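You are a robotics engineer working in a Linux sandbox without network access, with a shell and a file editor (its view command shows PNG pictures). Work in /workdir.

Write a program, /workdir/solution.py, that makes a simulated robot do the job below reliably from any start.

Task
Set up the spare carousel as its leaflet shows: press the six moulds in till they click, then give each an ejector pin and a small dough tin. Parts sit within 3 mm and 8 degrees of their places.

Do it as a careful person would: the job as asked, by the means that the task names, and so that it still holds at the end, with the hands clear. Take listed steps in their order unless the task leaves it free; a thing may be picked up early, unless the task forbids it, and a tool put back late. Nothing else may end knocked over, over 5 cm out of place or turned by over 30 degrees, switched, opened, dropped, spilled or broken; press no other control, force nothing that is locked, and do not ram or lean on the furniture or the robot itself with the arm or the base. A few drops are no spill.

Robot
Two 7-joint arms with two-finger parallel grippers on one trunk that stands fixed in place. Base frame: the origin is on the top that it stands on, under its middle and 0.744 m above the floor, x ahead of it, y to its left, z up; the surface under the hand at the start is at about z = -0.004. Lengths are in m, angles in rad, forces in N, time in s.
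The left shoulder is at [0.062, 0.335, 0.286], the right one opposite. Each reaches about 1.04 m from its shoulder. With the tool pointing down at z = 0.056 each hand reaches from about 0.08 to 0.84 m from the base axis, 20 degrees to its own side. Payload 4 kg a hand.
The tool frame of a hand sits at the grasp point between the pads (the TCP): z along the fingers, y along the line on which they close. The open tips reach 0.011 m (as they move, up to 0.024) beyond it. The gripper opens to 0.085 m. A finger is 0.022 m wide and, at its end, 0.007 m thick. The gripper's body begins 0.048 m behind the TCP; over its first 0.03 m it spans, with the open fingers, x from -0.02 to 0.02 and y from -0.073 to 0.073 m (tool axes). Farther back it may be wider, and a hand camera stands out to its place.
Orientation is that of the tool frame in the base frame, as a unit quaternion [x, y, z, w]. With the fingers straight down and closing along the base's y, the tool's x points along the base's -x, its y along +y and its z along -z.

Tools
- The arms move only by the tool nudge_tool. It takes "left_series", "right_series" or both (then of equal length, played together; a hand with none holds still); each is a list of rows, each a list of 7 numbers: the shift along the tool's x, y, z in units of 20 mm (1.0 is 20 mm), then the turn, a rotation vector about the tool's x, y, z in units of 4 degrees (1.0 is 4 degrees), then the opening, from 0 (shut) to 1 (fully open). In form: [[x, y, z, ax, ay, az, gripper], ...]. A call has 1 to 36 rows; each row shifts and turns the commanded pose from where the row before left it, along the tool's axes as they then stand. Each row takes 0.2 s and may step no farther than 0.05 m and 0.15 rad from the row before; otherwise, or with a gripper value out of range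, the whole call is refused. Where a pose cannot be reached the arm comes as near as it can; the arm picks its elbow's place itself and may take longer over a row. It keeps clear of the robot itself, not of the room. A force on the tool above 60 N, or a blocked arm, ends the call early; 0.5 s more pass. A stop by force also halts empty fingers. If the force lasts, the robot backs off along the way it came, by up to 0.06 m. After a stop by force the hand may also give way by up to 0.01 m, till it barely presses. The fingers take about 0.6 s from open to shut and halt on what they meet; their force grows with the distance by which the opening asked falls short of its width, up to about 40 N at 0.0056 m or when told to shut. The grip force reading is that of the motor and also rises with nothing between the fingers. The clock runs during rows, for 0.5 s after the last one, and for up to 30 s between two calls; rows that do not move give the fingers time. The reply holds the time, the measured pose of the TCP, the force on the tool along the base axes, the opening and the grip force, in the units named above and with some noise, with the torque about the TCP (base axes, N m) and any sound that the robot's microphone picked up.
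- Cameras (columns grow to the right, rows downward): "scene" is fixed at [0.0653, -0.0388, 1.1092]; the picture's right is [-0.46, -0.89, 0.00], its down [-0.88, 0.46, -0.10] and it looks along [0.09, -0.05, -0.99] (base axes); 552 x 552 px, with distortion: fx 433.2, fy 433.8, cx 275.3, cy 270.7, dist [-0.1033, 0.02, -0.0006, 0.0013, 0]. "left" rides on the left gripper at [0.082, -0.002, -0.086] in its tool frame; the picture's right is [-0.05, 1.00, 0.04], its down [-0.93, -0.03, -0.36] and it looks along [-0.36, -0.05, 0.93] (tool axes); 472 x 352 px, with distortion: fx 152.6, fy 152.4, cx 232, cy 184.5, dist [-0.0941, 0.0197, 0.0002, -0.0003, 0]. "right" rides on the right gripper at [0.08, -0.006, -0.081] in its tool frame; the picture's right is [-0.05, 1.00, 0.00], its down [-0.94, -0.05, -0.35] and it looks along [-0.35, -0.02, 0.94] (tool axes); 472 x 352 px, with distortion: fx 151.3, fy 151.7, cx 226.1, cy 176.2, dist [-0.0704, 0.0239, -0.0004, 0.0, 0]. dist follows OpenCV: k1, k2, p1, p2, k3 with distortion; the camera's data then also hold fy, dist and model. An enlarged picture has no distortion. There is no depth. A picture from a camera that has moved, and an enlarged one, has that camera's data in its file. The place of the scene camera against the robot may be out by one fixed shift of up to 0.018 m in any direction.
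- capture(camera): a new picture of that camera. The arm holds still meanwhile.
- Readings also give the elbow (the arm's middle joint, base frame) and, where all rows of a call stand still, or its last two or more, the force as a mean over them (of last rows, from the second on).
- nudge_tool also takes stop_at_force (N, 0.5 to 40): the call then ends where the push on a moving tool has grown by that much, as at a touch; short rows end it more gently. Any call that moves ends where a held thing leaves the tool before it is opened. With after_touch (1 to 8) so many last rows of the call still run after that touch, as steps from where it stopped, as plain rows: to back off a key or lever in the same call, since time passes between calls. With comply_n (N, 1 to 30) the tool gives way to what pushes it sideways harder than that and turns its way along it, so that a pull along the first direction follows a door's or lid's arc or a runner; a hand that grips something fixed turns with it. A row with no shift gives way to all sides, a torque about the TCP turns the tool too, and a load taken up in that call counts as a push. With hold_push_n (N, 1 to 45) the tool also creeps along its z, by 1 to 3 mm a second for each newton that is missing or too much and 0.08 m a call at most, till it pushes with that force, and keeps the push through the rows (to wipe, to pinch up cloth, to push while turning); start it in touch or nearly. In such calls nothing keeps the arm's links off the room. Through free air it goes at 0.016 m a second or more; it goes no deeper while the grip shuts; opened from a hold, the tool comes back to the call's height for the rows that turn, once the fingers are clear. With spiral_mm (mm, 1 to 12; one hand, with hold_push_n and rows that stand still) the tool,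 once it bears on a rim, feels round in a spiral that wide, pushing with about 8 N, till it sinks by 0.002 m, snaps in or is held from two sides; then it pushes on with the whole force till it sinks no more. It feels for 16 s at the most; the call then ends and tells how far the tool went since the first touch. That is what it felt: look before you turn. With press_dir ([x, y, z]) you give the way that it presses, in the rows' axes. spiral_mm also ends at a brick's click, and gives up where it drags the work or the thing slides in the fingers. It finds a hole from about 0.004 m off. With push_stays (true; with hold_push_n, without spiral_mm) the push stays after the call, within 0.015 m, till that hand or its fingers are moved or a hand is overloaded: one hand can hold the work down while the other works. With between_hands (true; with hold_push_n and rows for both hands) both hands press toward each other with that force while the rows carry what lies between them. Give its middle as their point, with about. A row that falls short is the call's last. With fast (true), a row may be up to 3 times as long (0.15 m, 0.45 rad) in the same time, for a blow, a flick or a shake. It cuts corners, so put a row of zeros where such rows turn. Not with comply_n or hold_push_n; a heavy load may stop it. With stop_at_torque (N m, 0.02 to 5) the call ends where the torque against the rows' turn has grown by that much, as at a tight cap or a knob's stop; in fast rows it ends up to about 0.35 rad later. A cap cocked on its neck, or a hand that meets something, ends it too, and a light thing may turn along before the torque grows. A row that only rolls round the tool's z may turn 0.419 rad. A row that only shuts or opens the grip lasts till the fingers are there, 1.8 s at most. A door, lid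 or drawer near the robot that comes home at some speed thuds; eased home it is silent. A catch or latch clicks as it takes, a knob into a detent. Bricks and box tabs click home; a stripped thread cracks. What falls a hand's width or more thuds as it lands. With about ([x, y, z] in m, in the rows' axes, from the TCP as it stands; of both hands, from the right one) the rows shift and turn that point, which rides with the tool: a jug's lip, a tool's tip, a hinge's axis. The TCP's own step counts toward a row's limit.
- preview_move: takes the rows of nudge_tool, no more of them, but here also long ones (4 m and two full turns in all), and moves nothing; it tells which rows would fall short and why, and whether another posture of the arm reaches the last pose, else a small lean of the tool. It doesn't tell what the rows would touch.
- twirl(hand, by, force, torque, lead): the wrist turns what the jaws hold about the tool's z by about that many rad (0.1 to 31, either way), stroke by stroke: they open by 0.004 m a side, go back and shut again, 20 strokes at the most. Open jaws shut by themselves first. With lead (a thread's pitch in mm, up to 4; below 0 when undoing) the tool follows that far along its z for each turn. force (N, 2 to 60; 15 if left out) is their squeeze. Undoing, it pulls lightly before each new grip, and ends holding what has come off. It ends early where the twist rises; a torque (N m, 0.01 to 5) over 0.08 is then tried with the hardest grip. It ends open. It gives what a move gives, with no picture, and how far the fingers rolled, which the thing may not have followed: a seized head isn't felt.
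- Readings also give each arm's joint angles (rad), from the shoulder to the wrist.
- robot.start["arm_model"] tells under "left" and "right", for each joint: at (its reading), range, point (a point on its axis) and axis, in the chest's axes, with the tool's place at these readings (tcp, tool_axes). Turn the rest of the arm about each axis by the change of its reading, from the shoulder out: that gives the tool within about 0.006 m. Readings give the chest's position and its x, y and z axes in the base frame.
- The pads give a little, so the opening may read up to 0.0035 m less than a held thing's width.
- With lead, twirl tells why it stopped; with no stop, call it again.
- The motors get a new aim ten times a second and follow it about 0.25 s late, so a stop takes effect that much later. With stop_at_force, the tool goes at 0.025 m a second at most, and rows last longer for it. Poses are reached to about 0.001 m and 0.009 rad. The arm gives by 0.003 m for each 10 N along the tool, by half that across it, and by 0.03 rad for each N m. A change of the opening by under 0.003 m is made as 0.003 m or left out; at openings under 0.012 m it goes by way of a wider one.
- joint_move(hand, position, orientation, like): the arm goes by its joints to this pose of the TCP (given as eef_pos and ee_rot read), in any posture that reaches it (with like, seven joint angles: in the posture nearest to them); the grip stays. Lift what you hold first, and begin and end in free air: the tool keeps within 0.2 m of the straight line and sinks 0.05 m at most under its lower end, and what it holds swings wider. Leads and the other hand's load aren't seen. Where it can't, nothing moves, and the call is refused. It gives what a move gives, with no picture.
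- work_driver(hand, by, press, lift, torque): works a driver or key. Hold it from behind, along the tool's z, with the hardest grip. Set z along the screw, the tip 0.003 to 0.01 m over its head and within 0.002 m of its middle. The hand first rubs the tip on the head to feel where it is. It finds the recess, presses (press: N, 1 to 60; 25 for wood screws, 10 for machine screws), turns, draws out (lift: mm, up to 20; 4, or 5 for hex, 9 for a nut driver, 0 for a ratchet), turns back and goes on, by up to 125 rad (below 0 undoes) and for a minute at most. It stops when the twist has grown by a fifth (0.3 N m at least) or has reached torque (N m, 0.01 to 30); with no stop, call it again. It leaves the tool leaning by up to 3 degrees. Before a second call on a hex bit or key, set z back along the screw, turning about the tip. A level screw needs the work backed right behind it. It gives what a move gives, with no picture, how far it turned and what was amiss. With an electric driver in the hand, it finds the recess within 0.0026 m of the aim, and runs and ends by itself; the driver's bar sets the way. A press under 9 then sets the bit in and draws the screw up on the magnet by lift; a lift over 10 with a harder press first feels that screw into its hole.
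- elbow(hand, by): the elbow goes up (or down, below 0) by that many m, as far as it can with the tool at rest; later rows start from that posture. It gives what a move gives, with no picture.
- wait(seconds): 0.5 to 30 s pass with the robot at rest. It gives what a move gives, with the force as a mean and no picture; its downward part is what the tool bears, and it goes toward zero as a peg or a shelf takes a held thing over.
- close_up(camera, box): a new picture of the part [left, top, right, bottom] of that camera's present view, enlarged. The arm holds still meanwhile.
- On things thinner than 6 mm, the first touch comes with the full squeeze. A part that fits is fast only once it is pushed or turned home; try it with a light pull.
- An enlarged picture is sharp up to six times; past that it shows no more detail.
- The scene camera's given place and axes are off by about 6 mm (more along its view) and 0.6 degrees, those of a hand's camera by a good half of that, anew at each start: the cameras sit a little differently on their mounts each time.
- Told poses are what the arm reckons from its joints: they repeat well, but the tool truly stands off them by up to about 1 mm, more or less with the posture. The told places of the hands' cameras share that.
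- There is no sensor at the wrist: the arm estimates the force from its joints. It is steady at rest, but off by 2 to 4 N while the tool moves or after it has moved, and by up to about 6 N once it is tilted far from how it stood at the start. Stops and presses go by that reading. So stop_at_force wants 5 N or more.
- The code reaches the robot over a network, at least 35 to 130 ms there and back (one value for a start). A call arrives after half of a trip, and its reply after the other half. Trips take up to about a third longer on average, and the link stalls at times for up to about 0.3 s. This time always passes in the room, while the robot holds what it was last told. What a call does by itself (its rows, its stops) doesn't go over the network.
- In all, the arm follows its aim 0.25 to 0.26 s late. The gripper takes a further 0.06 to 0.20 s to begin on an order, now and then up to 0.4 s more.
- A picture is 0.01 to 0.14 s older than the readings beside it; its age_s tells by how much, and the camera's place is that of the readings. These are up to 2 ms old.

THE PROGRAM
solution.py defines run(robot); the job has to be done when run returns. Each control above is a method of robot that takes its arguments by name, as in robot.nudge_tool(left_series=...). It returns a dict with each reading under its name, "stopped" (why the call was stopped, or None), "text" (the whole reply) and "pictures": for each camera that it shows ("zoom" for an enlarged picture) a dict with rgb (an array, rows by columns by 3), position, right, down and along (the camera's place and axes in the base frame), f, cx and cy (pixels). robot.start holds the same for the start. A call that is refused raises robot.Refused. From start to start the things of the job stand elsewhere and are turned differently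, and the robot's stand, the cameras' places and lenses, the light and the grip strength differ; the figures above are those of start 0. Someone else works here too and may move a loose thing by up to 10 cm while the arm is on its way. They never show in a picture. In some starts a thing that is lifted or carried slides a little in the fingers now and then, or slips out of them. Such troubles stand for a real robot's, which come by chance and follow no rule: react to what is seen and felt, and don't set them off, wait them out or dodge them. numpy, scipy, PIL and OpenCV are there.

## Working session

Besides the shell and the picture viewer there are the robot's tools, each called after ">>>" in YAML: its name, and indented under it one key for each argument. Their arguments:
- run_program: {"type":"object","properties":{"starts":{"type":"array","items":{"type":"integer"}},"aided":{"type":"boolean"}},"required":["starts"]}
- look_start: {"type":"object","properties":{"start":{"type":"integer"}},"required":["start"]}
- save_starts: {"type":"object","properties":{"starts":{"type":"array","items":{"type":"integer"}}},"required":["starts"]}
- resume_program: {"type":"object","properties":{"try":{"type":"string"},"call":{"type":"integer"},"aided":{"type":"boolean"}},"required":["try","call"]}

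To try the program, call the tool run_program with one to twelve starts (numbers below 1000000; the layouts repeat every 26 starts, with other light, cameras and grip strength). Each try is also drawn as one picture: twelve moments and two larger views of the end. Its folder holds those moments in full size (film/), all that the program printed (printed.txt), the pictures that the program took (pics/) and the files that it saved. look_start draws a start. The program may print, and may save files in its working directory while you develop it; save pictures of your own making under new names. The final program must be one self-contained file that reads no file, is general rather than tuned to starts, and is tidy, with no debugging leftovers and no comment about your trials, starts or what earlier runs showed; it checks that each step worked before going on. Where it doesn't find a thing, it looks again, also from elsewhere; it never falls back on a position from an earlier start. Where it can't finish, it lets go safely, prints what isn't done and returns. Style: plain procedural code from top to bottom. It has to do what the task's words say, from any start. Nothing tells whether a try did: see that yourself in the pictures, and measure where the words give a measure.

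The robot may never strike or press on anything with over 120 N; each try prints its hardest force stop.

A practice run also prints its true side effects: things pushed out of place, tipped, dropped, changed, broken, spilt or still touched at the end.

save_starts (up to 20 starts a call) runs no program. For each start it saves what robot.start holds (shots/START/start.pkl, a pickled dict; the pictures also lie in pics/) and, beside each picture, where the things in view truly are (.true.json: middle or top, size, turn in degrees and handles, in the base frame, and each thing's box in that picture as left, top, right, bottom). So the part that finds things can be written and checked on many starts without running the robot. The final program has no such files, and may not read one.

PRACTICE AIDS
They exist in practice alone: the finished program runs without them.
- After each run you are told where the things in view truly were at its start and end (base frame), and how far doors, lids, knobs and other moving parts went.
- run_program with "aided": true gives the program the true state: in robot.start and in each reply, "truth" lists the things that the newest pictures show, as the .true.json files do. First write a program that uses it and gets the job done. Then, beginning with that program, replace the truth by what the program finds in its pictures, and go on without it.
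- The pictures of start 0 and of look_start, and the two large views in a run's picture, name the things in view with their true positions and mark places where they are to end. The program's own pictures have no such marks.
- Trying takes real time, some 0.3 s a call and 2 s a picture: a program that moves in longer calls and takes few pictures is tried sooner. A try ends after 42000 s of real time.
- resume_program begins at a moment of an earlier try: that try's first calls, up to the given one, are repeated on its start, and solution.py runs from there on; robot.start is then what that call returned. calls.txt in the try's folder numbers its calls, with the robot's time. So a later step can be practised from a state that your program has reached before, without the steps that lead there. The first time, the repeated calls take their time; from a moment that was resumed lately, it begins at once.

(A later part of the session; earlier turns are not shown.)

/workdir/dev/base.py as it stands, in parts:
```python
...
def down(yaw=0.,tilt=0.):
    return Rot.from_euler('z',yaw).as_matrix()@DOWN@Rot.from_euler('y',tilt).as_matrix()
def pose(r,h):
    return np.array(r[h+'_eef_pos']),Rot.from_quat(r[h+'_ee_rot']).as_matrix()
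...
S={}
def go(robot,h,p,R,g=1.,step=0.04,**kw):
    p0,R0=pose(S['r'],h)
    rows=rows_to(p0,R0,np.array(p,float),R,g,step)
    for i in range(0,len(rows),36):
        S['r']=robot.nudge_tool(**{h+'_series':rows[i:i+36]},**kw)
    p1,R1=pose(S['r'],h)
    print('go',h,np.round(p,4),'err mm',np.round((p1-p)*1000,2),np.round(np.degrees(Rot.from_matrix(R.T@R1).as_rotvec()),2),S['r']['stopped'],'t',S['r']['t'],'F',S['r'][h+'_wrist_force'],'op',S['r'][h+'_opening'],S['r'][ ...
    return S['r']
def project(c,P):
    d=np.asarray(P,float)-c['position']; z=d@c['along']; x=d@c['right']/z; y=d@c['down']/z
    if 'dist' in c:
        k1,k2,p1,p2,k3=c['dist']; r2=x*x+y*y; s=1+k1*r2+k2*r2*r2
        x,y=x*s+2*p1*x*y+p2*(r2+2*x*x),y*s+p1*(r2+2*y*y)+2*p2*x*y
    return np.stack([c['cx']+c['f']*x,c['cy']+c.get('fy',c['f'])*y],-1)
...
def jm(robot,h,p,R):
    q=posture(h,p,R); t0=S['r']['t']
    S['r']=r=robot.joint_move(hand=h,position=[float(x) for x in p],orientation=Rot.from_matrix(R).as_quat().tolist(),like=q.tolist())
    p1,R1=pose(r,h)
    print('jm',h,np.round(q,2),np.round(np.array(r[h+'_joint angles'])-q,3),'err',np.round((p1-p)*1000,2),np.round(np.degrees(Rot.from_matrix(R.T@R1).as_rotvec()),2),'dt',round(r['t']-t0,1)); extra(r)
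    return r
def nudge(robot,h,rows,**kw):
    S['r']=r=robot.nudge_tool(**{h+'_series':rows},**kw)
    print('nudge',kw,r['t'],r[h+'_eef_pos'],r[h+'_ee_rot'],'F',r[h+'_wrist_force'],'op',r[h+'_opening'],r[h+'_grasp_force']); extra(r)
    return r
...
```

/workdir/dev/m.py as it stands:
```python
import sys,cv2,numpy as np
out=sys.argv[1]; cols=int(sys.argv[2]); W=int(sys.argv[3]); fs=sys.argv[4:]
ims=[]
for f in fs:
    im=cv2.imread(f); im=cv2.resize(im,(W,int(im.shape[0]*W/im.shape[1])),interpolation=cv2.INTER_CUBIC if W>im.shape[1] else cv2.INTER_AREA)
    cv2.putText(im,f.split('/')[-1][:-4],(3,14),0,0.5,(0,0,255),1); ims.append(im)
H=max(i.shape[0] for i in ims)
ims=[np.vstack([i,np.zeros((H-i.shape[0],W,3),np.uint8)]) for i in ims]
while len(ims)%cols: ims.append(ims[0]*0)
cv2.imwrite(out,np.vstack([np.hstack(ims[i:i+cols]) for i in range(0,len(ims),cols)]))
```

View /workdir/dev/v/b.png

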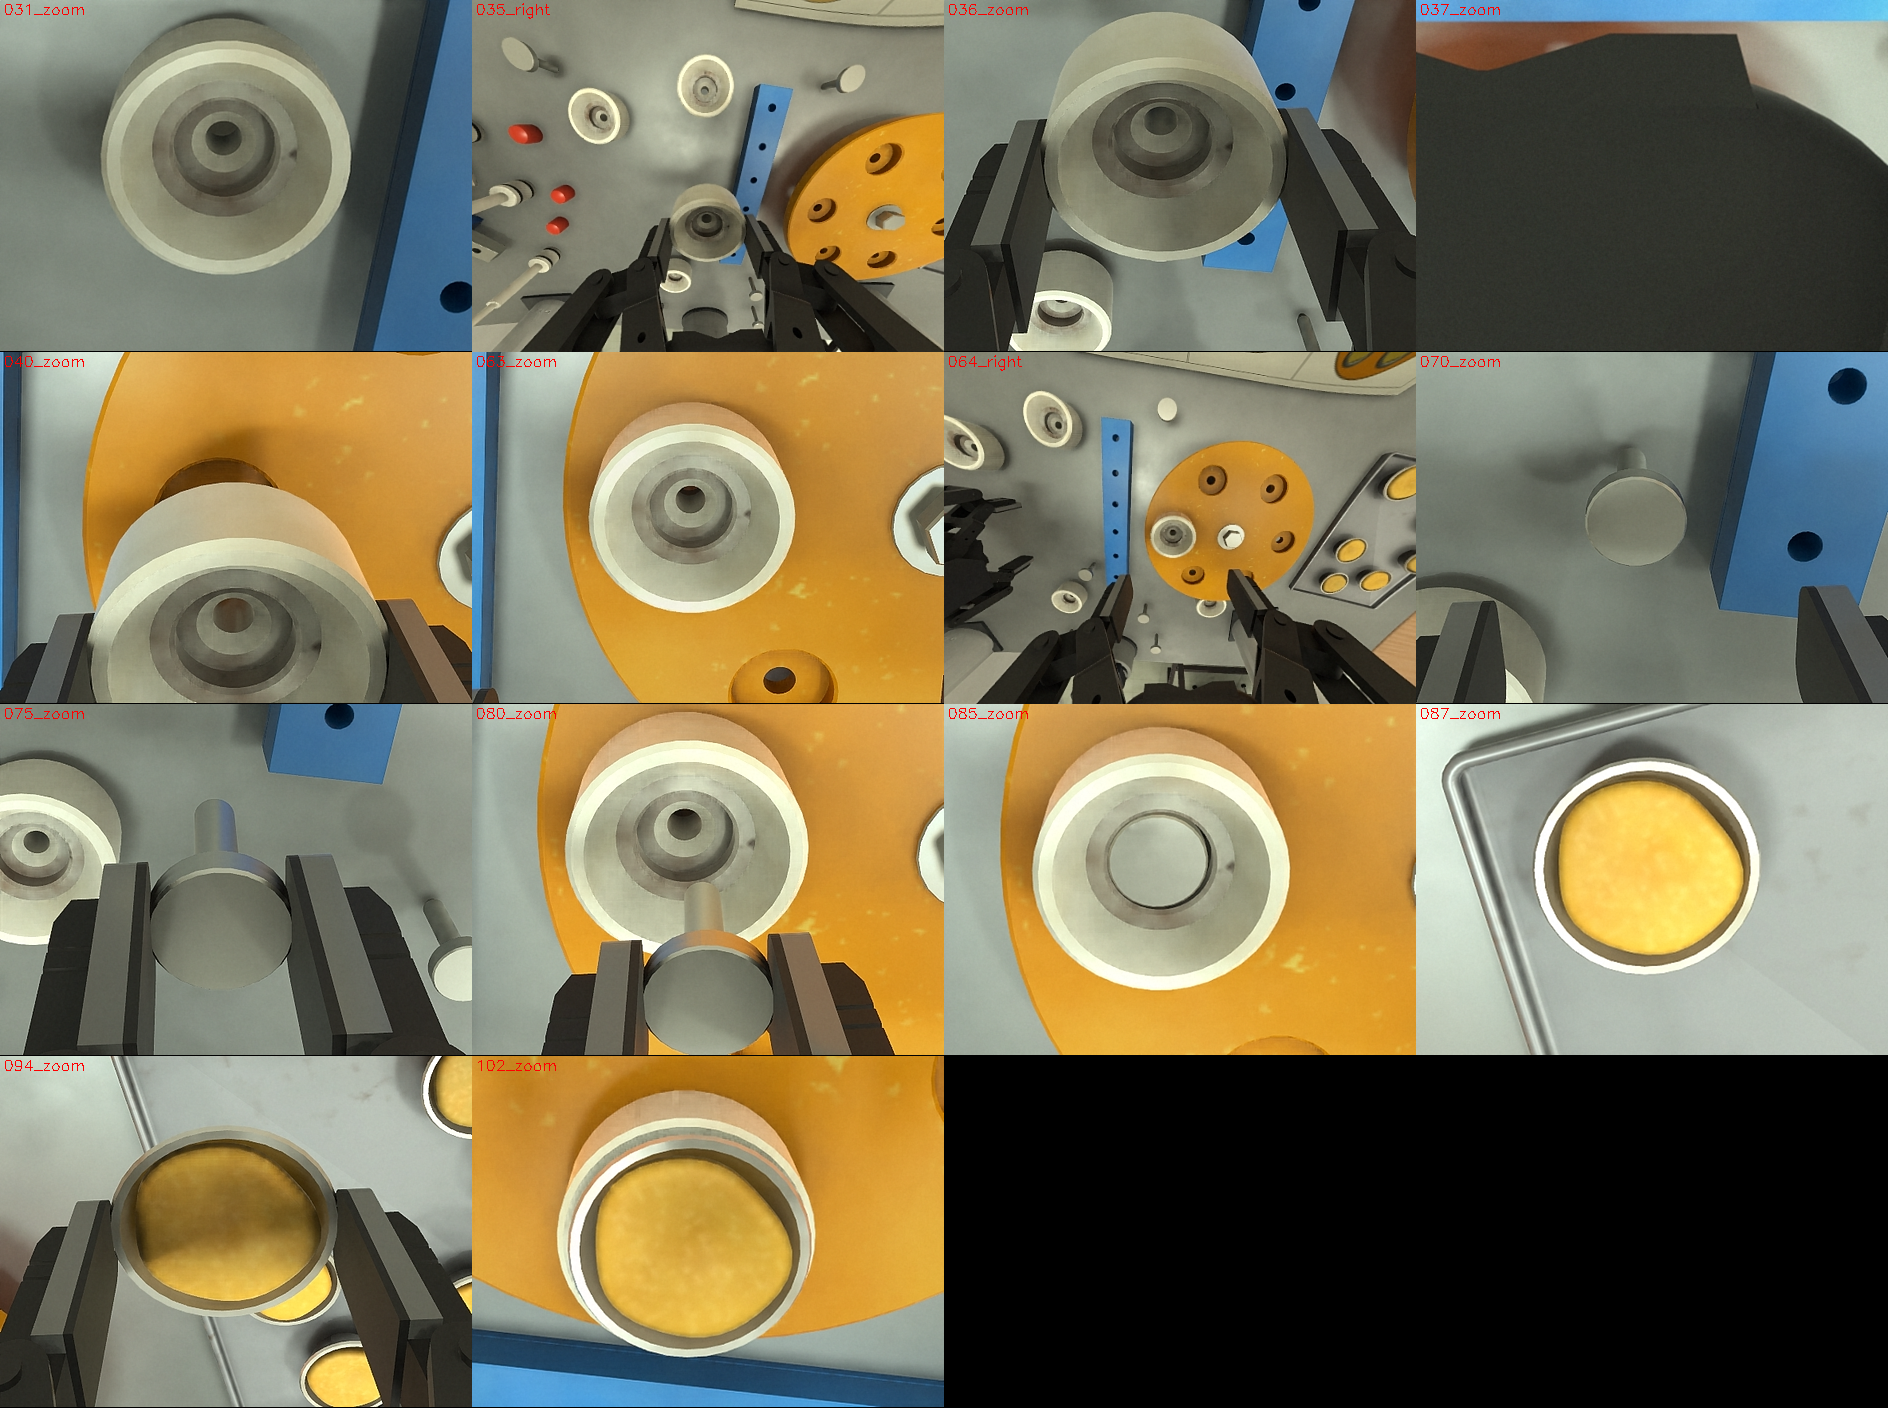

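```bash
cd /workdir
cat dev/base.py > solution.py; cat >> solution.py <<'E'
def station(h,az,r=0.42,z=0.37,side=1):
    s=1 if h=='right' else -1
    a=np.radians(az)*s
    return np.array([0.06+r*np.cos(a),-0.33*s+r*np.sin(a),z]),down(a+s*side*np.pi/2)
def cam_now(robot,h):
    c=dict(robot.start['pictures'][h]); p0,R0=pose(robot.start,h); p1,R1=pose(S['r'],h); D=R1@R0.T
    c['position']=p1+D@(c['position']-p0)
    for k in ('right','down','along'): c[k]=D@c[k]
    return c
def tile(robot,h,P,half):
    c=cam_now(robot,h); u,v=project(c,P); H,W=c['rgb'].shape[:2]
    w=min(half*c['f']/((np.array(P)-c['position'])@c['along']),H/2); ww=w*W/H
    u=np.clip(u,ww,W-ww); v=np.clip(v,w,H-w)
    return robot.close_up(camera=h,box=[int(round(x)) for x in (u-ww,v-w,u+ww,v+w)])['pictures']['zoom']
def find_disc(pics):
    X,Y=np.meshgrid(np.arange(-0.3,1.0,0.005),np.arange(-1.3,1.3,0.005),indexing='ij'); P=np.stack([X,Y,X*0+0.04],-1)
    n=X*0+0.5; o=X*0
    for c in pics:
        hsv=cv2.cvtColor(c['rgb'],cv2.COLOR_RGB2HSV)
        m=((hsv[...,0]>5)&(hsv[...,0]<30)&(hsv[...,1]>120)&(hsv[...,2]>70)).astype(np.float32); ok=(hsv[...,2]>55).astype(np.float32)
        uv=project(c,P).astype(np.float32); uv[(P-c['position'])@c['along']<0.1]=-9
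        o+=cv2.remap(m,uv,None,1); n+=cv2.remap(ok,uv,None,1)
    r=np.hypot(*np.mgrid[-33:34,-33:34])*0.005; a=r<0.115; b=(r>0.135)&(r<0.165)
    sc=cv2.filter2D(o/n,-1,a/a.sum()-b/b.sum()); i=np.unravel_index(sc.argmax(),sc.shape)
    print('disc',P[i],sc[i]); return P[i]
def run(robot):
    S['r']=robot.start
    pics=list(robot.start['pictures'].values())
    for h in ('left','right'):
        s=1 if h=='right' else -1
        p,R=pose(S['r'],h); b=np.array([0.06,-0.33*s]); d=p[:2]-b; d*=min(1,0.45/np.linalg.norm(d))
        go(robot,h,[*(b+d),0.37],R)
    jm(robot,'right',*station('right',-80,0.3))
    for h,azs in (('left',(60,30,0,-30)),('right',(60,30,0,-30,-60,-90,-120,-165))):
        s=1 if h=='right' else -1
        for az in azs:
            p,R=station(h,az); jm(robot,h,p,R)
            pics.append(robot.capture(camera=h)['pictures'][h])
            for k in (-0.17,0.17):
                P=p+R@[-0.02,k,0]; P[2]=0.03
                tile(robot,h,P,0.19)
            if az>=-90:
                nudge(robot,h,[[0,1.8*s,0,0,0,0,1]]); robot.capture(camera=h)
        if h=='left': jm(robot,'left',*station('left',-80,0.3))
    C=find_disc(pics); h='right'
    a=np.arctan2(C[1]+0.33,C[0]-0.06)
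    jm(robot,h,*station(h,np.degrees(a)))
    for dy,t in ((1.57,0.3),(1.57,-0.25),(0,0),(-1.57,-0.25),(-1.57,0.3)):
        R=down(a+dy,t); p=C-R@[0.02,0,0.19]
        try: jm(robot,h,p,R)
        except robot.Refused as e: print('refused',e); continue
        tile(robot,h,C,0.125)
    print('.'*1500)
E
```

```text
(no output)
```

>>> run_program:
  starts: [0,7,16]

```text
start 0: the program ran to its end; ended at 107 s after 83 calls; force stops 0; side effects: none; picture: runs/007_start0/film.png
truly, at the start (base frame, m): steel ejector pin middle [0.072, 0.091, 0.014], turned -92.0 degrees; small dough tin middle [0.188, -0.467, 0.008], turned 22.0 degrees; steel ejector pin middle [0.472, -0.16, 0.014], turned 128.0 degrees; small dough tin middle [0.191, -0.54, 0.008], turned 1.0 degrees; steel ejector pin middle [0.049, -0.109, 0.014], turned 3.0 degrees; small dough tin middle [0.26, -0.472, 0.008], turned 121.0 degrees; steel ejector pin middle [0.147, -0.095, 0.014], turned -144.0 degrees; small dough tin middle [0.233, -0.594, 0.008], turned 75.0 degrees; steel ejector pin middle [0.253, -0.011, 0.014], turned 170.0 degrees; small dough tin middle [0.37, -0.502, 0.008], turned -14.0 degrees; steel ejector pin middle [0.507, 0.152, 0.014], turned 154.0 degrees; small dough tin middle [0.305, -0.591, 0.008], turned -2.0 degrees; small nylon mould middle [0.166, -0.224, 0.012], turned 70.0 degrees; small nylon mould middle [0.191, 0.045, 0.012], turned 6.0 degrees; small nylon mould middle [0.364, -0.012, 0.012], turned -133.0 degrees; small nylon mould middle [0.451, 0.102, 0.012], turned -175.0 degrees
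truly, at the end (base frame, m): steel ejector pin middle [0.072, 0.091, 0.014], turned -92.0 degrees; small dough tin middle [0.188, -0.467, 0.008], turned 22.0 degrees; steel ejector pin middle [0.472, -0.16, 0.014], turned 128.0 degrees; small dough tin middle [0.191, -0.54, 0.008], turned 1.0 degrees; steel ejector pin middle [0.049, -0.109, 0.014], turned 3.0 degrees; small dough tin middle [0.26, -0.472, 0.008], turned 121.0 degrees; steel ejector pin middle [0.147, -0.095, 0.014], turned -144.0 degrees; small dough tin middle [0.233, -0.594, 0.008], turned 75.0 degrees; steel ejector pin middle [0.253, -0.011, 0.014], turned 170.0 degrees; small dough tin middle [0.37, -0.502, 0.008], turned -14.0 degrees; steel ejector pin middle [0.507, 0.152, 0.014], turned 154.0 degrees; small dough tin middle [0.305, -0.591, 0.008], turned -2.0 degrees; small nylon mould middle [0.166, -0.224, 0.012], turned 70.0 degrees; small nylon mould middle [0.191, 0.045, 0.012], turned 6.0 degrees; small nylon mould middle [0.364, -0.012, 0.012], turned -133.0 degrees; small nylon mould middle [0.451, 0.102, 0.012], turned -175.0 degrees
3   0.1 ] [-0.07 -0.09 -0.21] dt 3.0
disc [ 0.31 -0.24  0.04] 0.883264952849798
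jm right [ 0.35  0.25  0.    1.36 -0.    1.53 -1.57] [-0.016  0.001 -0.016 -0.     0.002 -0.002  0.004] err [0.13 0.24 0.1 ] [ 0.09 -0.07 -0.15] dt 12.4
jm right [ 0.91  0.15  0.    2.07  0.28  1.1  -2.29] [-0.019 -0.002 -0.021 -0.     0.006  0.001 -0.001] err [-0.07  0.07  0.6 ] [ 0.25 -0.05 -0.06] dt 2.9
jm right [-0.03  0.06  0.    2.11 -0.26  1.08 -1.06] [ 0.042  0.003  0.049 -0.002 -0.001  0.007  0.006] err [0.26 0.2  0.06] [-0.19 -0.15  0.07] dt 4.4
jm right [ 0.35  0.05  0.    2.08 -0.    1.01  3.14] [-0.732  0.044 -0.766 -0.019  0.068  0.001 -0.073] err [-0.22 -0.47 -0.5 ] [-0.25  0.07  0.21] dt 12.7
jm right [0.72 0.06 0.   2.11 0.26 1.08 1.06] [-0.156  0.004 -0.157 -0.005  0.008  0.004 -0.004] err [-0.22 -0.39 -0.04] [ 0.    0.14 -0.02] dt 6.7
jm right [-0.21  0.15  0.    2.07 -0.28  1.1   2.28] [-0.008  0.    -0.007 -0.002  0.004  0.002  0.001] err [-0.15 -0.21 -0.1 ] [ 0.09 -0.08 -0.16] dt 4.4
.........................................................................................................................................................................................................................................................................................................................................................................................................................................................................................................................................................................................................................................................................................................................................................................................................................................................................................................................................................................................................................................................................................................................................................................................................................................................................................................................................................................................................................................................................................................................................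...................

start 7: the program ran to its end; ended at 97 s after 83 calls; force stops 0; side effects: none; picture: runs/007_start7/film.png
truly, at the start (base frame, m): steel ejector pin middle [0.489, -0.328, 0.013], turned 99.0 degrees; small dough tin middle [0.349, -0.55, 0.003], turned 86.0 degrees; steel ejector pin middle [0.46, 0.055, 0.008], turned -107.0 degrees; small dough tin middle [0.383, -0.653, 0.003], turned 50.0 degrees; steel ejector pin middle [0.567, -0.388, 0.008], turned 41.0 degrees; small dough tin middle [0.431, -0.53, 0.003], turned -178.0 degrees; steel ejector pin middle [0.206, -0.383, 0.008], turned 177.0 degrees; small dough tin middle [0.454, -0.646, 0.003], turned 106.0 degrees; steel ejector pin middle [0.197, -0.264, 0.008], turned 166.0 degrees; small dough tin middle [0.501, -0.541, 0.003], turned 68.0 degrees; steel ejector pin middle [0.217, -0.102, 0.008], turned 54.0 degrees; small dough tin middle [0.521, -0.612, 0.003], turned -38.0 degrees; small nylon mould middle [0.06, -0.176, 0.006], turned 166.0 degrees; small nylon mould middle [0.099, -0.019, 0.006], turned 179.0 degrees; small nylon mould middle [0.345, -0.057, 0.006], turned -85.0 degrees; small nylon mould middle [0.198, -0.002, 0.006], turned -31.0 degrees
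truly, at the end (base frame, m): steel ejector pin middle [0.489, -0.328, 0.013], turned 99.0 degrees; small dough tin middle [0.349, -0.55, 0.003], turned 86.0 degrees; steel ejector pin middle [0.46, 0.055, 0.008], turned -107.0 degrees; small dough tin middle [0.383, -0.653, 0.003], turned 50.0 degrees; steel ejector pin middle [0.567, -0.388, 0.008], turned 41.0 degrees; small dough tin middle [0.431, -0.53, 0.003], turned -178.0 degrees; steel ejector pin middle [0.206, -0.383, 0.008], turned 177.0 degrees; small dough tin middle [0.454, -0.646, 0.003], turned 106.0 degrees; steel ejector pin middle [0.197, -0.264, 0.008], turned 166.0 degrees; small dough tin middle [0.501, -0.541, 0.003], turned 68.0 degrees; steel ejector pin middle [0.217, -0.102, 0.008], turned 54.0 degrees; small dough tin middle [0.521, -0.612, 0.003], turned -38.0 degrees; small nylon mould middle [0.06, -0.176, 0.006], turned 166.0 degrees; small nylon mould middle [0.099, -0.019, 0.006], turned 179.0 degrees; small nylon mould middle [0.345, -0.057, 0.006], turned -85.0 degrees; small nylon mould middle [0.198, -0.002, 0.006], turned -31.0 degrees
3 ] [ 0.02 -0.16 -0.11] dt 3.0
disc [ 0.405 -0.305  0.04 ] 0.7509313643747226
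jm right [ 0.07  0.25  0.    1.36  0.    1.53 -1.57] [ 0.001 -0.003  0.007  0.001 -0.005 -0.002  0.009] err [-0.4   0.44 -0.1 ] [ 0.09 -0.24 -0.15] dt 8.6
jm right [ 0.52  0.3   0.    1.87  0.3   1.13 -2.17] [-0.005 -0.001 -0.002 -0.001  0.001  0.001  0.002] err [-0.22  0.04  0.2 ] [-0.06 -0.01  0.07] dt 2.4
jm right [-0.22  0.23  0.    1.9  -0.27  1.1  -1.15] [ 0.016 -0.     0.024 -0.002 -0.005  0.004  0.011] err [ 0.23 -0.34  0.26] [ 0.01  0.02 -0.15] dt 3.8
jm right [ 0.07  0.22  0.    1.87 -0.    1.05  3.14] [-0.273  0.017 -0.33  -0.003  0.089 -0.004 -0.088] err [-0.75 -0.25 -0.5 ] [ 0.01 -0.23 -0.21] dt 12.9
jm right [0.37 0.23 0.   1.9  0.27 1.1  1.15] [-0.026  0.003 -0.023 -0.005  0.002  0.004  0.009] err [ 0.42 -0.35 -0.04] [ 0.18  0.18 -0.08] dt 6.3
jm right [-0.38  0.3   0.    1.87 -0.3   1.13  2.17] [-0.005  0.001 -0.002 -0.001 -0.001  0.002  0.005] err [ 0.1  -0.45 -0.2 ] [0.02 0.07 0.01] dt 3.8
.......................................................................................................................................................................................................................................................................................................................................................................................................................................................................................................................................................................................................................................................................................................................................................................................................................................................................................................................................................................................................................................................................................................................................................................................................................................................................................................................................................................................................................................................................................................................................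.....................

start 16: the program ran to its end; ended at 93 s after 83 calls; force stops 0; side effects: none; picture: runs/007_start16/film.png
truly, at the start (base frame, m): steel ejector pin middle [0.299, -0.464, 0.014], turned -36.0 degrees; small dough tin middle [0.009, -0.953, 0.008], turned 118.0 degrees; steel ejector pin middle [0.368, -0.459, 0.014], turned 90.0 degrees; small dough tin middle [0.047, -1.037, 0.008], turned -52.0 degrees; steel ejector pin middle [0.03, -0.567, 0.014], turned 167.0 degrees; small dough tin middle [0.109, -0.9, 0.008], turned 168.0 degrees; steel ejector pin middle [0.104, -0.591, 0.014], turned 79.0 degrees; small dough tin middle [0.141, -0.999, 0.008], turned 116.0 degrees; steel ejector pin middle [0.405, -0.284, 0.014], turned 7.0 degrees; small dough tin middle [0.193, -0.908, 0.008], turned 128.0 degrees; steel ejector pin middle [0.047, -0.498, 0.014], turned -118.0 degrees; small dough tin middle [0.213, -0.979, 0.008], turned -165.0 degrees; small nylon mould middle [0.214, -0.435, 0.012], turned -8.0 degrees; small nylon mould middle [0.128, -0.428, 0.012], turned 58.0 degrees; small nylon mould middle [-0.085, -0.349, 0.012], turned -159.0 degrees; small nylon mould middle [0.262, -0.372, 0.012], turned -110.0 degrees
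truly, at the end (base frame, m): steel ejector pin middle [0.299, -0.464, 0.014], turned -36.0 degrees; small dough tin middle [0.009, -0.953, 0.008], turned 118.0 degrees; steel ejector pin middle [0.368, -0.459, 0.014], turned 90.0 degrees; small dough tin middle [0.047, -1.037, 0.008], turned -52.0 degrees; steel ejector pin middle [0.03, -0.567, 0.014], turned 167.0 degrees; small dough tin middle [0.109, -0.9, 0.008], turned 168.0 degrees; steel ejector pin middle [0.104, -0.591, 0.014], turned 79.0 degrees; small dough tin middle [0.141, -0.999, 0.008], turned 116.0 degrees; steel ejector pin middle [0.405, -0.284, 0.014], turned 7.0 degrees; small dough tin middle [0.193, -0.908, 0.008], turned 128.0 degrees; steel ejector pin middle [0.047, -0.498, 0.014], turned -118.0 degrees; small dough tin middle [0.213, -0.979, 0.008], turned -165.0 degrees; small nylon mould middle [0.214, -0.435, 0.012], turned -8.0 degrees; small nylon mould middle [0.128, -0.428, 0.012], turned 58.0 degrees; small nylon mould middle [-0.085, -0.349, 0.012], turned -159.0 degrees; small nylon mould middle [0.262, -0.372, 0.012], turned -110.0 degrees
.004  0.006] err [-0.07  0.34  0.1 ] [-0.09 -0.13  0.05] dt 5.4
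    >> ['stops so far: 2']
jm right [-0.81  0.4   0.    1.71  0.3   1.17 -2.1 ] [ 0.01   0.001  0.023 -0.003 -0.013 -0.     0.016] err [ 0.19 -0.08 -0.3 ] [-0.26 -0.15  0.07] dt 2.3
    >> ['stops so far: 2']
jm right [-1.46  0.34  0.    1.74 -0.27  1.14 -1.2 ] [ 0.021 -0.003  0.035  0.005 -0.016  0.002  0.016] err [0.08 0.24 0.46] [ 0.26 -0.12  0.16] dt 3.4
    >> ['stops so far: 2']
jm right [-1.2   0.34  0.    1.7  -0.    1.1  -3.14] [ 0.172  0.     0.241  0.007 -0.093  0.003  0.094] err [-0.11 -0.05  0.1 ] [-0.06 -0.09  0.04] dt 6.2
    >> ['stops so far: 2']
jm right [-0.95  0.34  0.    1.74  0.27  1.14  1.2 ] [-0.013 -0.002 -0.012  0.002  0.004 -0.004 -0.004] err [-0.16  0.02  0.16] [-0.23  0.13  0.32] dt 13.1
    >> ['stops so far: 2']
jm right [-1.6   0.4   0.    1.71 -0.3   1.17  2.1 ] [-0.019  0.    -0.021 -0.     0.008 -0.001 -0.003] err [ 0.17 -0.1   0.4 ] [-0.05  0.11 -0.15] dt 3.4
    >> ['stops so far: 2']
.........................................................................................................................................................................................................................................................................................................................................................................................................................................................................................................................................................................................................................................................................................................................................................................................................................................................................................................................................................................................................................................................................................................................................................................................................................................................................................................................................................................................................................................................................................................................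...................................
```

```bash
cd /workdir; grep -B1 ">>" runs/007_start16/printed.txt | cut -c1-330 | head -12; grep -c ">>" runs/007_start*/printed.txt; P=runs/007_start16/pics; python3 dev/m.py dev/v/b.png 4 472 $(ls $P/*.png | grep -v -e zoom -e scene | awk 'NR%2==1' | head -12)
```

```text
jm left [-0.52  0.25  0.    1.36  0.    1.53 -1.57] [ 0.458 -0.048 -0.096  0.028 -0.023  0.004 -0.181] err [  40.67 -227.5    12.  ] [-0.21 -2.67 21.07] dt 1.5
    >> ['stops so far: 1', 'stopped (left hand): the arm was blocked (hand on something outside); the commanded pose is now the measured one']
nudge {} 29.6 [0.4281, 0.3061, 0.3816] [0.65, 0.759, -0.027, 0.039] F [0.6, 0.0, 0.6] op 0.0851 0.0
    >> ['stops so far: 1']
jm left [-1.4  -0.03  0.    1.69  0.    1.48 -1.57] [ 1.292  0.141 -0.056 -0.199 -0.105  0.04  -0.238] err [ 314.11 -310.34   17.5 ] [ 4.01 -5.44 63.23] dt 1.9
    >> ['the left forearm leant on something, up to 30 N', 'stops so far: 2', 'stopped (left hand): the arm was blocked (hand on something outside); the commanded pose is now the measured one']
jm right [ 1.05  0.25  0.    1.36 -0.    1.53 -1.57] [-0.013  0.003 -0.014 -0.002  0.003  0.002 -0.003] err [-0.1   0.67  0.1 ] [0.   0.   0.16] dt 6.1
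    >> ['stops so far: 2']
nudge {} 38.6 [0.252, 0.0026, 0.3699] [0.965, -0.261, 0.0, -0.002] F [1.7, -0.2, -1.3] op 0.0851 0.0
    >> ['stops so far: 2']
jm right [ 0.52  0.25  0.    1.36 -0.    1.53 -1.57] [-0.007  0.004 -0.003 -0.004  0.     0.005  0.004] err [ 0.17 -0.4  -0.3 ] [-0.26  0.02  0.  ] dt 2.1
    >> ['stops so far: 2']
runs/007_start0/printed.txt:0
runs/007_start16/printed.txt:23
runs/007_start7/printed.txt:0
```

View /workdir/dev/v/b.png

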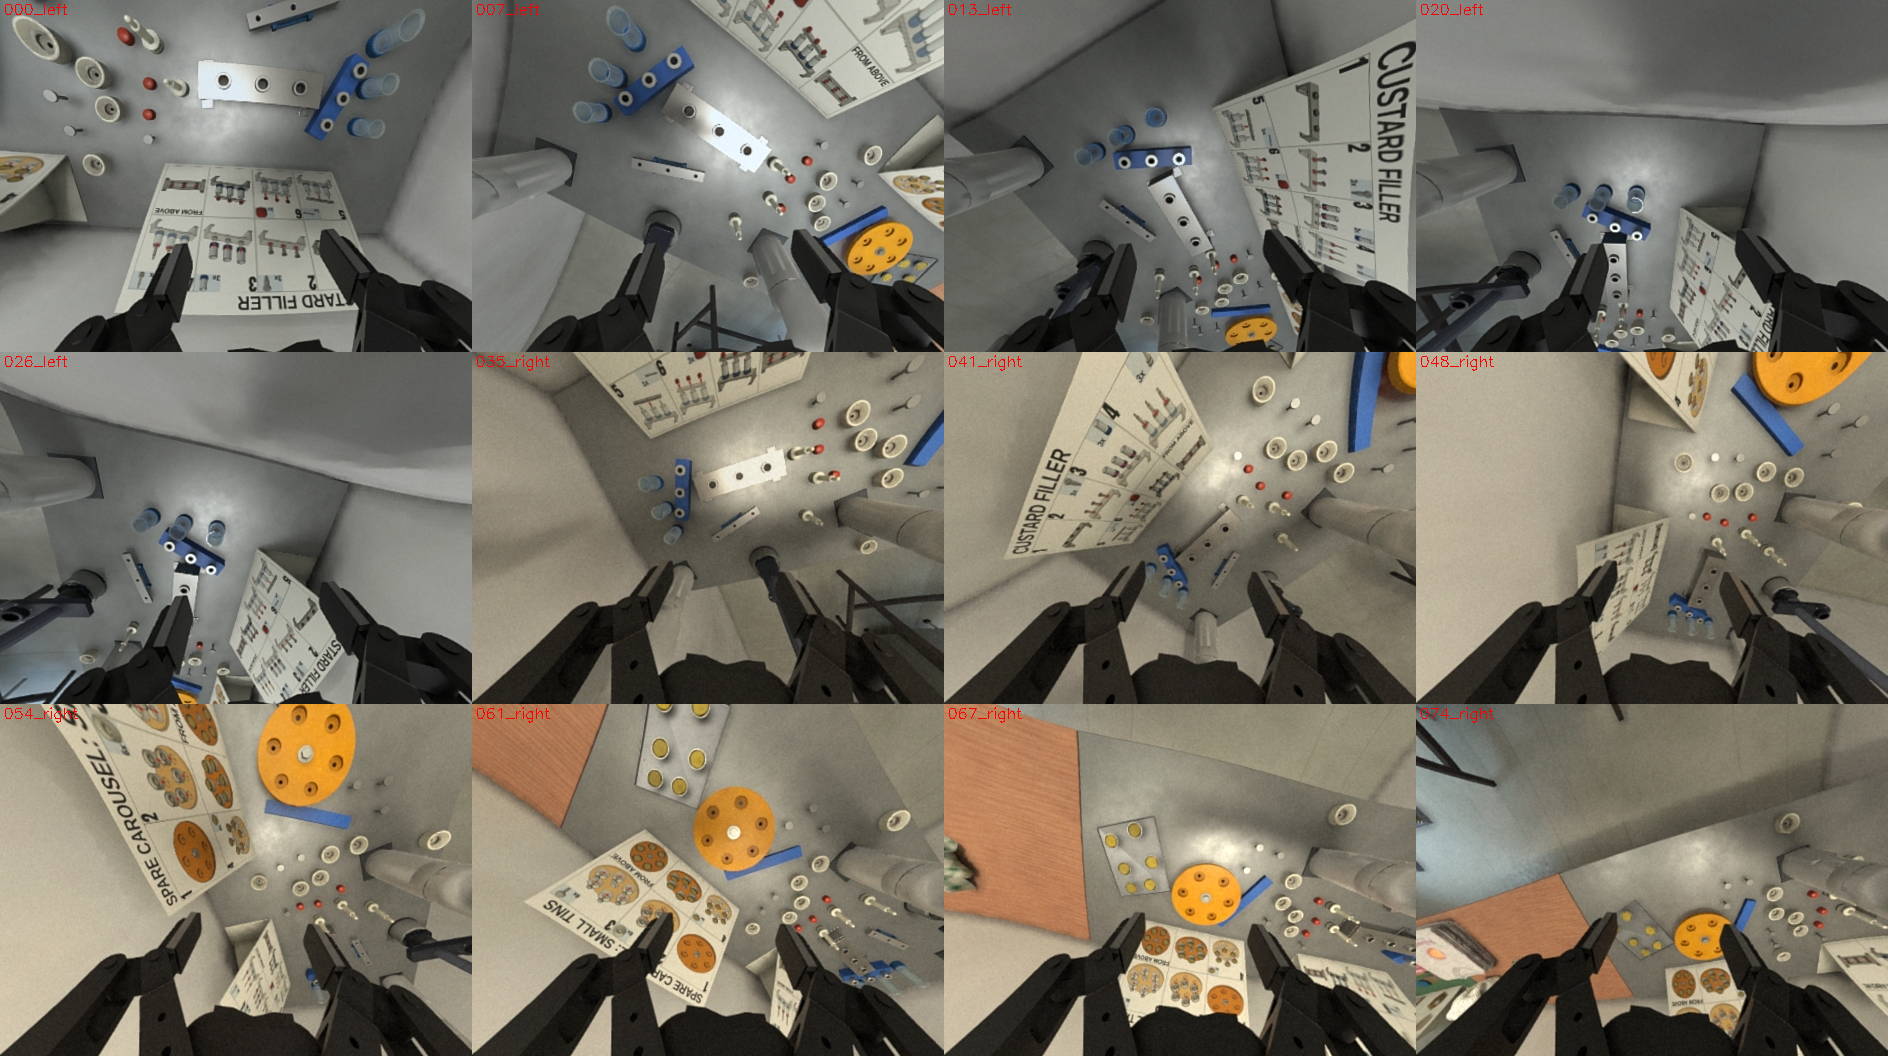

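```bash
cd /workdir
cat > dev/p2_vision.py <<'E'


# ---------------------------------------------------------------- pictures

def as_picture(data, hand=None):
    """A picture with its camera, in the form that the functions below use."""
    axes = np.column_stack([data["right"], data["down"], data["along"]])
    axes = Rotation.from_matrix(axes).as_matrix()
    place = np.array(data["position"], float)
    return SimpleNamespace(
        rgb=np.ascontiguousarray(data["rgb"], np.uint8), hand=hand, edges={},
        told=(place, axes), place=place, axes=axes,
        focal=np.array([data["f"], data.get("fy", data["f"])], float),
        middle=np.array([data["cx"], data["cy"]], float),
        dist=np.array(data.get("dist", np.zeros(5)), float))


def correct(pic, error):
    """Apply a mounting error (shift and rotation vector, camera axes) to a picture's camera."""
    place, axes = pic.told
    pic.place = place + axes @ error[:3]
    pic.axes = axes @ Rotation.from_rotvec(error[3:]).as_matrix()
    return pic


def project(pic, points):
    """Pixels of points in the base frame; far outside the picture for what is behind it."""
    local = (points - pic.place) @ pic.axes
    flat = local[..., :2] / np.maximum(local[..., 2:], 1e-3)
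    square = np.minimum((flat ** 2).sum(-1, keepdims=True), 16.0)
    pixels = pic.middle + pic.focal * flat * (1 + pic.dist[0] * square + pic.dist[1] * square ** 2)
    return np.where(square < 9.0, pixels, -1e3)


def rays(pic, pixels):
    """Unit directions of pixels in the base frame."""
    flat = ((np.asarray(pixels, float) - pic.middle) / pic.focal).reshape(-1, 1, 2)
    flat = cv2.undistortPointsIter(flat, np.eye(3), pic.dist, None, None,
                                   (cv2.TERM_CRITERIA_COUNT, 30, 0))[:, 0]
    return unit(np.column_stack([flat, np.ones(len(flat))]) @ pic.axes.T)


def sample(image, pixels):
    """Interpolated values of an image at an array (rows, columns, 2) of pixels; 0 outside."""
    return cv2.remap(image, pixels.astype(np.float32), None, cv2.INTER_LINEAR)


def in_view(pic, points, margin=0):
    pixels = project(pic, points)
    size = np.array(pic.rgb.shape[1::-1]) - 1
    return ((pixels >= margin) & (pixels <= size - margin)).all(-1)


def level_grid(centre, half, step):
    """A square of points on the level plane through centre."""
    offsets = np.arange(-half, half + step / 2, step)
    x, y = np.meshgrid(offsets, offsets)
    return np.asarray(centre) + np.stack([x, y, 0 * x], -1)


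def edge_field(rgb, floor=1.0):
    """Edge directions as doubled angles, of length near 1 on any clear edge, faint or strong."""
    smooth = cv2.GaussianBlur(rgb.astype(np.float32), (0, 0), 0.9)
    gx = cv2.Sobel(smooth, -1, 1, 0, scale=0.125)
    gy = cv2.Sobel(smooth, -1, 0, 1, scale=0.125)
    power = (gx * gx + gy * gy).mean(-1)
    norm = cv2.dilate(power, np.ones((3, 3))) + floor + 2 * np.quantile(power, 0.3)
    return np.stack([(gx * gx - gy * gy).mean(-1), (2 * gx * gy).mean(-1)], -1) / norm[..., None]


def edge_support(pic, points, tangents, blur=0):
    """For rows of model edge points: how well the picture shows an edge along each, up to 1."""
    if 0 not in pic.edges:
        pic.edges[0] = edge_field(pic.rgb)
    if blur not in pic.edges:
        pic.edges[blur] = cv2.GaussianBlur(pic.edges[0], (0, 0), blur)
    pixels = project(pic, points)
    along = unit(project(pic, points + 1e-4 * tangents) - pixels)
    field = sample(pic.edges[blur], pixels)
    return (field[..., 0] * (along[..., 1] ** 2 - along[..., 0] ** 2)
            - field[..., 1] * 2 * along[..., 0] * along[..., 1])


# ---------------------------------------------------------------- round things in pictures

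@lru_cache(maxsize=None)
def visible_edges(kind, degrees, distance):
    """Edge points and tangents of a round thing, seen from its +x side, so far off its axis."""
    profile = np.array(PROFILES[kind], float)
    solid = np.zeros((500, 1400), np.uint8)
    cv2.fillPoly(solid, [np.round(profile * [10, -10] + [0, 50]).astype(np.int32)], 1)
    solid = cv2.erode(solid, np.ones((3, 3), np.uint8))
    eye = distance * np.array([np.sin(np.radians(degrees)), 0, np.cos(np.radians(degrees))])
    points, tangents = [], []
    for (radius, height), (next_radius, next_height) in zip(profile, np.roll(profile, -1, 0)):
        if not 0 < radius < 50:
            continue
        angles = np.linspace(0, 2 * np.pi, 16 + 2 * int(radius), endpoint=False)
        points += [[radius * np.cos(a), radius * np.sin(a), height] for a in angles]
        tangents += [[-np.sin(a), np.cos(a), 0] for a in angles]
        if radius == next_radius and next_height < height and eye[0] > 1.5 * radius:
            near = radius * radius / eye[0]
            for h in np.arange(next_height + 1, height - 0.5, 1.5 * distance / eye[0]):
                points += [[near, side * np.sqrt(radius ** 2 - near ** 2), h] for side in (-1, 1)]
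                tangents += [[0, 0, 1]] * 2
    points, tangents = np.array(points), np.array(tangents)
    sight = points[:, None] + unit(eye - points)[:, None] * np.arange(0.5, 60, 0.5)[:, None]
    cells = np.stack([10 * np.hypot(sight[..., 0], sight[..., 1]), 50 - 10 * sight[..., 2]], -1)
    seen = ~sample(solid, np.round(cells)).any(1)
    return points[seen] / 1000, tangents[seen]


def match(pic, kind, scale, tops, axes, view, blur=0):
    """The share of a round thing's edges that the picture shows, for each of some poses."""
    points, tangents = visible_edges(kind, *view)
    tops, axes = np.broadcast_arrays(np.atleast_2d(tops), np.atleast_2d(axes))
    across = unit(np.cross(axes, pic.place - tops + 1e-7))
    frames = np.stack([np.cross(across, axes), across, axes], 1)
    return edge_support(pic, tops[:, None] + scale * points @ frames, tangents @ frames, blur).mean(1)


def view_of(pic, top, axis):
    """Angle off a thing's axis (degrees) and distance (mm) of the camera, coarsely."""
    sight = pic.place - top
    degrees = np.degrees(np.arccos(np.clip(unit(sight) @ axis, -1, 1)))
    return 3 * round(degrees / 3), 30 * max(3, round(np.linalg.norm(sight) / 0.03))


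def climb(score, start, steps, rounds):
    """Pattern search for the highest score; score takes rows of parameters."""
    best, steps = np.array(start, float), np.array(steps, float)
    moves = np.array(list(product(*[(0, -1, 1) if step else (0,) for step in steps])))
    moves = moves[np.abs(moves).sum(1) <= 3]
    for _ in range(60):
        values = score(best + moves * steps)
        best = best + moves[values.argmax()] * steps
        if values.argmax() == 0:
            steps, rounds = steps / 2, rounds - 1
            if rounds == 0:
                break
    return best, values.max()


def fit_upright(pic, kind, scale, guess, reach):
    """The middle of the top of an upright round thing at the height of guess, and its match."""
    pixel = (guess - pic.place) @ pic.axes[:, 2] / pic.focal[0]
    step = max(1.5 * pixel, 0.0008, reach / 30)
    tops = level_grid(guess, reach, step).reshape(-1, 3)
    rough = match(pic, kind, scale, tops, UP, view_of(pic, guess, UP), round(0.5 * step / pixel))
    found = []
    for _ in range(4):
        start = tops[rough.argmax()]
        rough[np.linalg.norm(tops - start, axis=1) < 1.5 * step] = -1
        view = view_of(pic, start, UP)
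        found.append(climb(lambda rows: match(pic, kind, scale, rows, UP, view),
                           start, [step / 2, step / 2, 0], 4))
    return max(found, key=lambda item: item[1])
E
cat > dev/p1_head.py <<'E'
"""Set up the spare carousel: six moulds pressed in, then a pin in each, then a tin in each."""
from functools import lru_cache
from itertools import product
from types import SimpleNamespace

import cv2
import numpy as np
from scipy.optimize import least_squares
from scipy.spatial.transform import Rotation

UP = np.array([0.0, 0.0, 1.0])

# Half cross-sections (radius, height from the top, in mm) of the kit at scale 1.
PROFILES = {
    "mould": [(23.2, 0), (26.6, 0), (27.6, -1), (27.6, -25.5), (17.6, -25.5), (17.6, -33), (4.3, -33),
              (4.3, -17), (7.5, -14), (12, -14), (12, -10), (15.5, -10)],
    "pin": [(0, 0), (10.8, 0), (11.4, -0.6), (11.4, -4), (3.8, -4), (3.8, -36), (2.8, -37), (0, -37)],
    "tin": [(0, -3), (23.2, 0), (25.6, 0), (25.6, -1.5), (23.8, -1.5), (15, -16.5), (0, -16.5)],
    "seat": [(19, 0), (100, 0), (100, -14), (5.5, -14), (5.5, -7.7), (18, -7.7), (18, -1)],
}


def unit(vectors):
    return vectors / np.maximum(np.linalg.norm(vectors, axis=-1, keepdims=True), 1e-12)
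E
cat > dev/build.sh <<'E'
cd /workdir; cat dev/p[0-9]*.py > dev/sol.py
E
cat > dev/t.py <<'E'
import sys,json,glob,os,time,pickle
sys.path.insert(0,'/workdir/dev'); os.system('sh /workdir/dev/build.sh')
import sol as S
from sol import *
np.set_printoptions(precision=4,suppress=True,linewidth=170)
def load(f,hand=None):
    f=f[:-4] if f.endswith('.png') else f
    c=json.load(open(f+'.json')); c['rgb']=cv2.imread(f+'.png')[:,:,::-1].copy(); p=as_picture(c,hand); p.name=f.split('/')[-1]; return p
def draw(pic,kind,scale,top,axis=UP,im=None,k=2,col=(0,0,255)):
    if im is None: im=cv2.resize(pic.rgb[:,:,::-1],None,fx=k,fy=k,interpolation=cv2.INTER_CUBIC)
    pts,_=visible_edges(kind,*view_of(pic,top,axis)); ac=unit(np.cross(axis,pic.place-top)); F=np.stack([np.cross(ac,axis),ac,axis])
    for u in project(pic,top+scale*pts@F): cv2.circle(im,tuple(int(x) for x in np.round(((u+.5)*k-.5)*8)),6,col,-1,cv2.LINE_AA,3)
    return im
def mont(ims,cols,out='dev/v/b.png'):
    ims=list(ims)
    while len(ims)%cols: ims.append(ims[0]*0)
    cv2.imwrite(out,np.vstack([np.hstack(ims[i:i+cols]) for i in range(0,len(ims),cols)]))
E
cat > dev/prof.py <<'E'
from t import *
R6='runs/006_start0/pics/';R5='runs/005_start0/pics/';R3='runs/003_start0/pics/'
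sets={'mould':[(R6+'031_zoom',[.364,-.012,.029]),(R5+'007_zoom',[.364,-.012,.029]),(R6+'063_zoom',[.327,-.159,.066]),(R6+'036_zoom',[.364,-.012,.112]),(R6+'080_zoom',[.327,-.159,.066])],
'pin':[(R5+'008_zoom',[.253,-.011,.033]),(R6+'070_zoom',[.253,-.011,.033]),(R6+'075_zoom',[.253,-.011,.133])],
'tin':[(R6+'087_zoom',[.37,-.502,.0165]),(R6+'094_zoom',[.37,-.502,.1135]),(R3+'012_zoom',[.26,-.472,.0165]),(R5+'030_zoom',[.305,-.591,.0165])],
'seat':[(R3+'005_zoom',[.326,-.161,.041]),(R3+'013_zoom',[.2965,-.327,.041]),(R5+'009_zoom',[.326,-.161,.041]),(R3+'005_zoom',[.2965,-.327,.041])]}
shape={'mould':(lambda v:[(v[0],0),(v[1],0),(27.6,v[1]-27.6),(27.6,v[2]),(17.6,v[2]),(17.6,-33),(v[3],-33),(v[3],v[4]),(v[5],v[6]),(v[7],v[6]),(v[7],v[8]),(v[9],v[8])],[23.2,26.6,-24.5,4.3,-17,7.5,-14,12,-10,16.5]),
'pin':(lambda v:[(0,0),(v[0],0),(11.4,v[0]-11.4),(11.4,v[1]),(v[2],v[1]),(v[2],v[3]),(v[2]-1,v[3]-1),(0,v[3]-1)],[10.8,-4,3.8,-36]),
'tin':(lambda v:[(0,-3),(v[0],0),(25.6,0),(25.6,v[1]),(23.8,v[1]),(v[2],-16.5),(0,-16.5)],[23.2,-1.5,16]),
'seat':(lambda v:[(19,0),(100,0),(100,v[3]),(v[0],v[3]),(v[0],v[1]),(v[2],v[1]),(v[2],v[2]-19)],[5.5,-7.7,18,-14])}
ims=[]
for kind,L in sets.items():
    fn,v=shape[kind]; v=np.array(v); S.PROFILES[kind]=fn(v); visible_edges.cache_clear()
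    pics=[load(f) for f,_ in L]
    tops=[max((fit_upright(p,kind,1,np.array(g)+[0,0,dz],0.012) for dz in np.arange(-.008,.0081,.002)),key=lambda x:x[1])[0] for p,(_,g) in zip(pics,L)]
    def tot(v):
        S.PROFILES[kind]=fn(v); visible_edges.cache_clear()
        return sum(match(p,kind,1,t,UP,view_of(p,t,UP))[0] for p,t in zip(pics,tops))
    for it,st in enumerate((.3,.15,.07)):
        for i in range(len(v)):
            c=[v+np.eye(len(v))[i]*d*st for d in range(-4,5)]; v=c[int(np.argmax([tot(x) for x in c]))]
        tot(v)
        res=[]
        for p,t in zip(pics,tops):
            w=unit(t-p.place);a=unit(np.cross(w,[1,0,0]));B=np.stack([a,np.cross(w,a),w])
            x,s=climb(lambda r:match(p,kind,1,t+r@B,UP,view_of(p,t,UP)),[0,0,0],[.0003,.0003,.002],4); res.append((t+x@B,s))
        tops=[r[0] for r in res]
    print(kind,np.round(S.PROFILES[kind],2).tolist()); print(res)
    ims+=[cv2.resize(draw(p,kind,1,t),(472,352),interpolation=cv2.INTER_AREA) for p,t in zip(pics,tops)]
mont(ims,4)
E
time python3 dev/prof.py
```

```text
mould [[23.2, 0.0], [26.15, 0.0], [27.6, -1.45], [27.6, -23.67], [17.6, -23.67], [17.6, -33.0], [4.3, -33.0], [4.3, -18.05], [7.58, -15.12], [11.77, -15.12], [11.77, -10.29], [16.72, -10.29]]
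[(array([ 0.3691, -0.0091,  0.038 ]), np.float64(0.6624667773045733)), (array([ 0.3643, -0.0116,  0.0329]), np.float64(0.6394096139391754)), (array([ 0.3316, -0.1564,  0.0747]), np.float64(0.6775819331396025)), (array([ 0.3703, -0.0086,  0.1182]), np.float64(0.5993202996968643)), (array([ 0.3314, -0.1565,  0.074 ]), np.float64(0.6022192272290497))]
pin [[0.0, 0.0], [10.87, 0.0], [11.4, -0.53], [11.4, -4.75], [3.8, -4.75], [3.8, -37.27], [2.8, -38.27], [0.0, -38.27]]
[(array([ 0.2545, -0.0127,  0.035 ]), np.float64(0.7213704507313639)), (array([ 0.256 , -0.0077,  0.0377]), np.float64(0.5766239920965555)), (array([ 0.2568, -0.0073,  0.1402]), np.float64(0.379932201093975))]
tin [[0.0, -3.0], [23.65, 0.0], [25.6, 0.0], [25.6, -0.6], [23.8, -0.6], [15.93, -16.5], [0.0, -16.5]]
[(array([ 0.3718, -0.5015,  0.0162]), np.float64(0.8575249788919159)), (array([ 0.3673, -0.4974,  0.1069]), np.float64(0.5698484530619097)), (array([ 0.2568, -0.4755,  0.0175]), np.float64(0.8530231244671223)), (array([ 0.2918, -0.5957,  0.0072]), np.float64(0.3479725565126917))]
seat [[19.0, 0.0], [100.0, 0.0], [100.0, -15.5], [5.72, -15.5], [5.72, -8.15], [18.0, -8.15], [18.0, -1.0]]
[(array([ 0.3251, -0.1635,  0.0463]), np.float64(0.7171928962478458)), (array([ 0.2968, -0.3254,  0.0452]), np.float64(0.7164696854435071)), (array([ 0.3258, -0.1702,  0.0377]), np.float64(0.7024534154259245)), (array([ 0.2964, -0.3257,  0.0451]), np.float64(0.7012573972673292))]
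real	0m30.312s
user	0m28.513s
sys	0m0.965s
```

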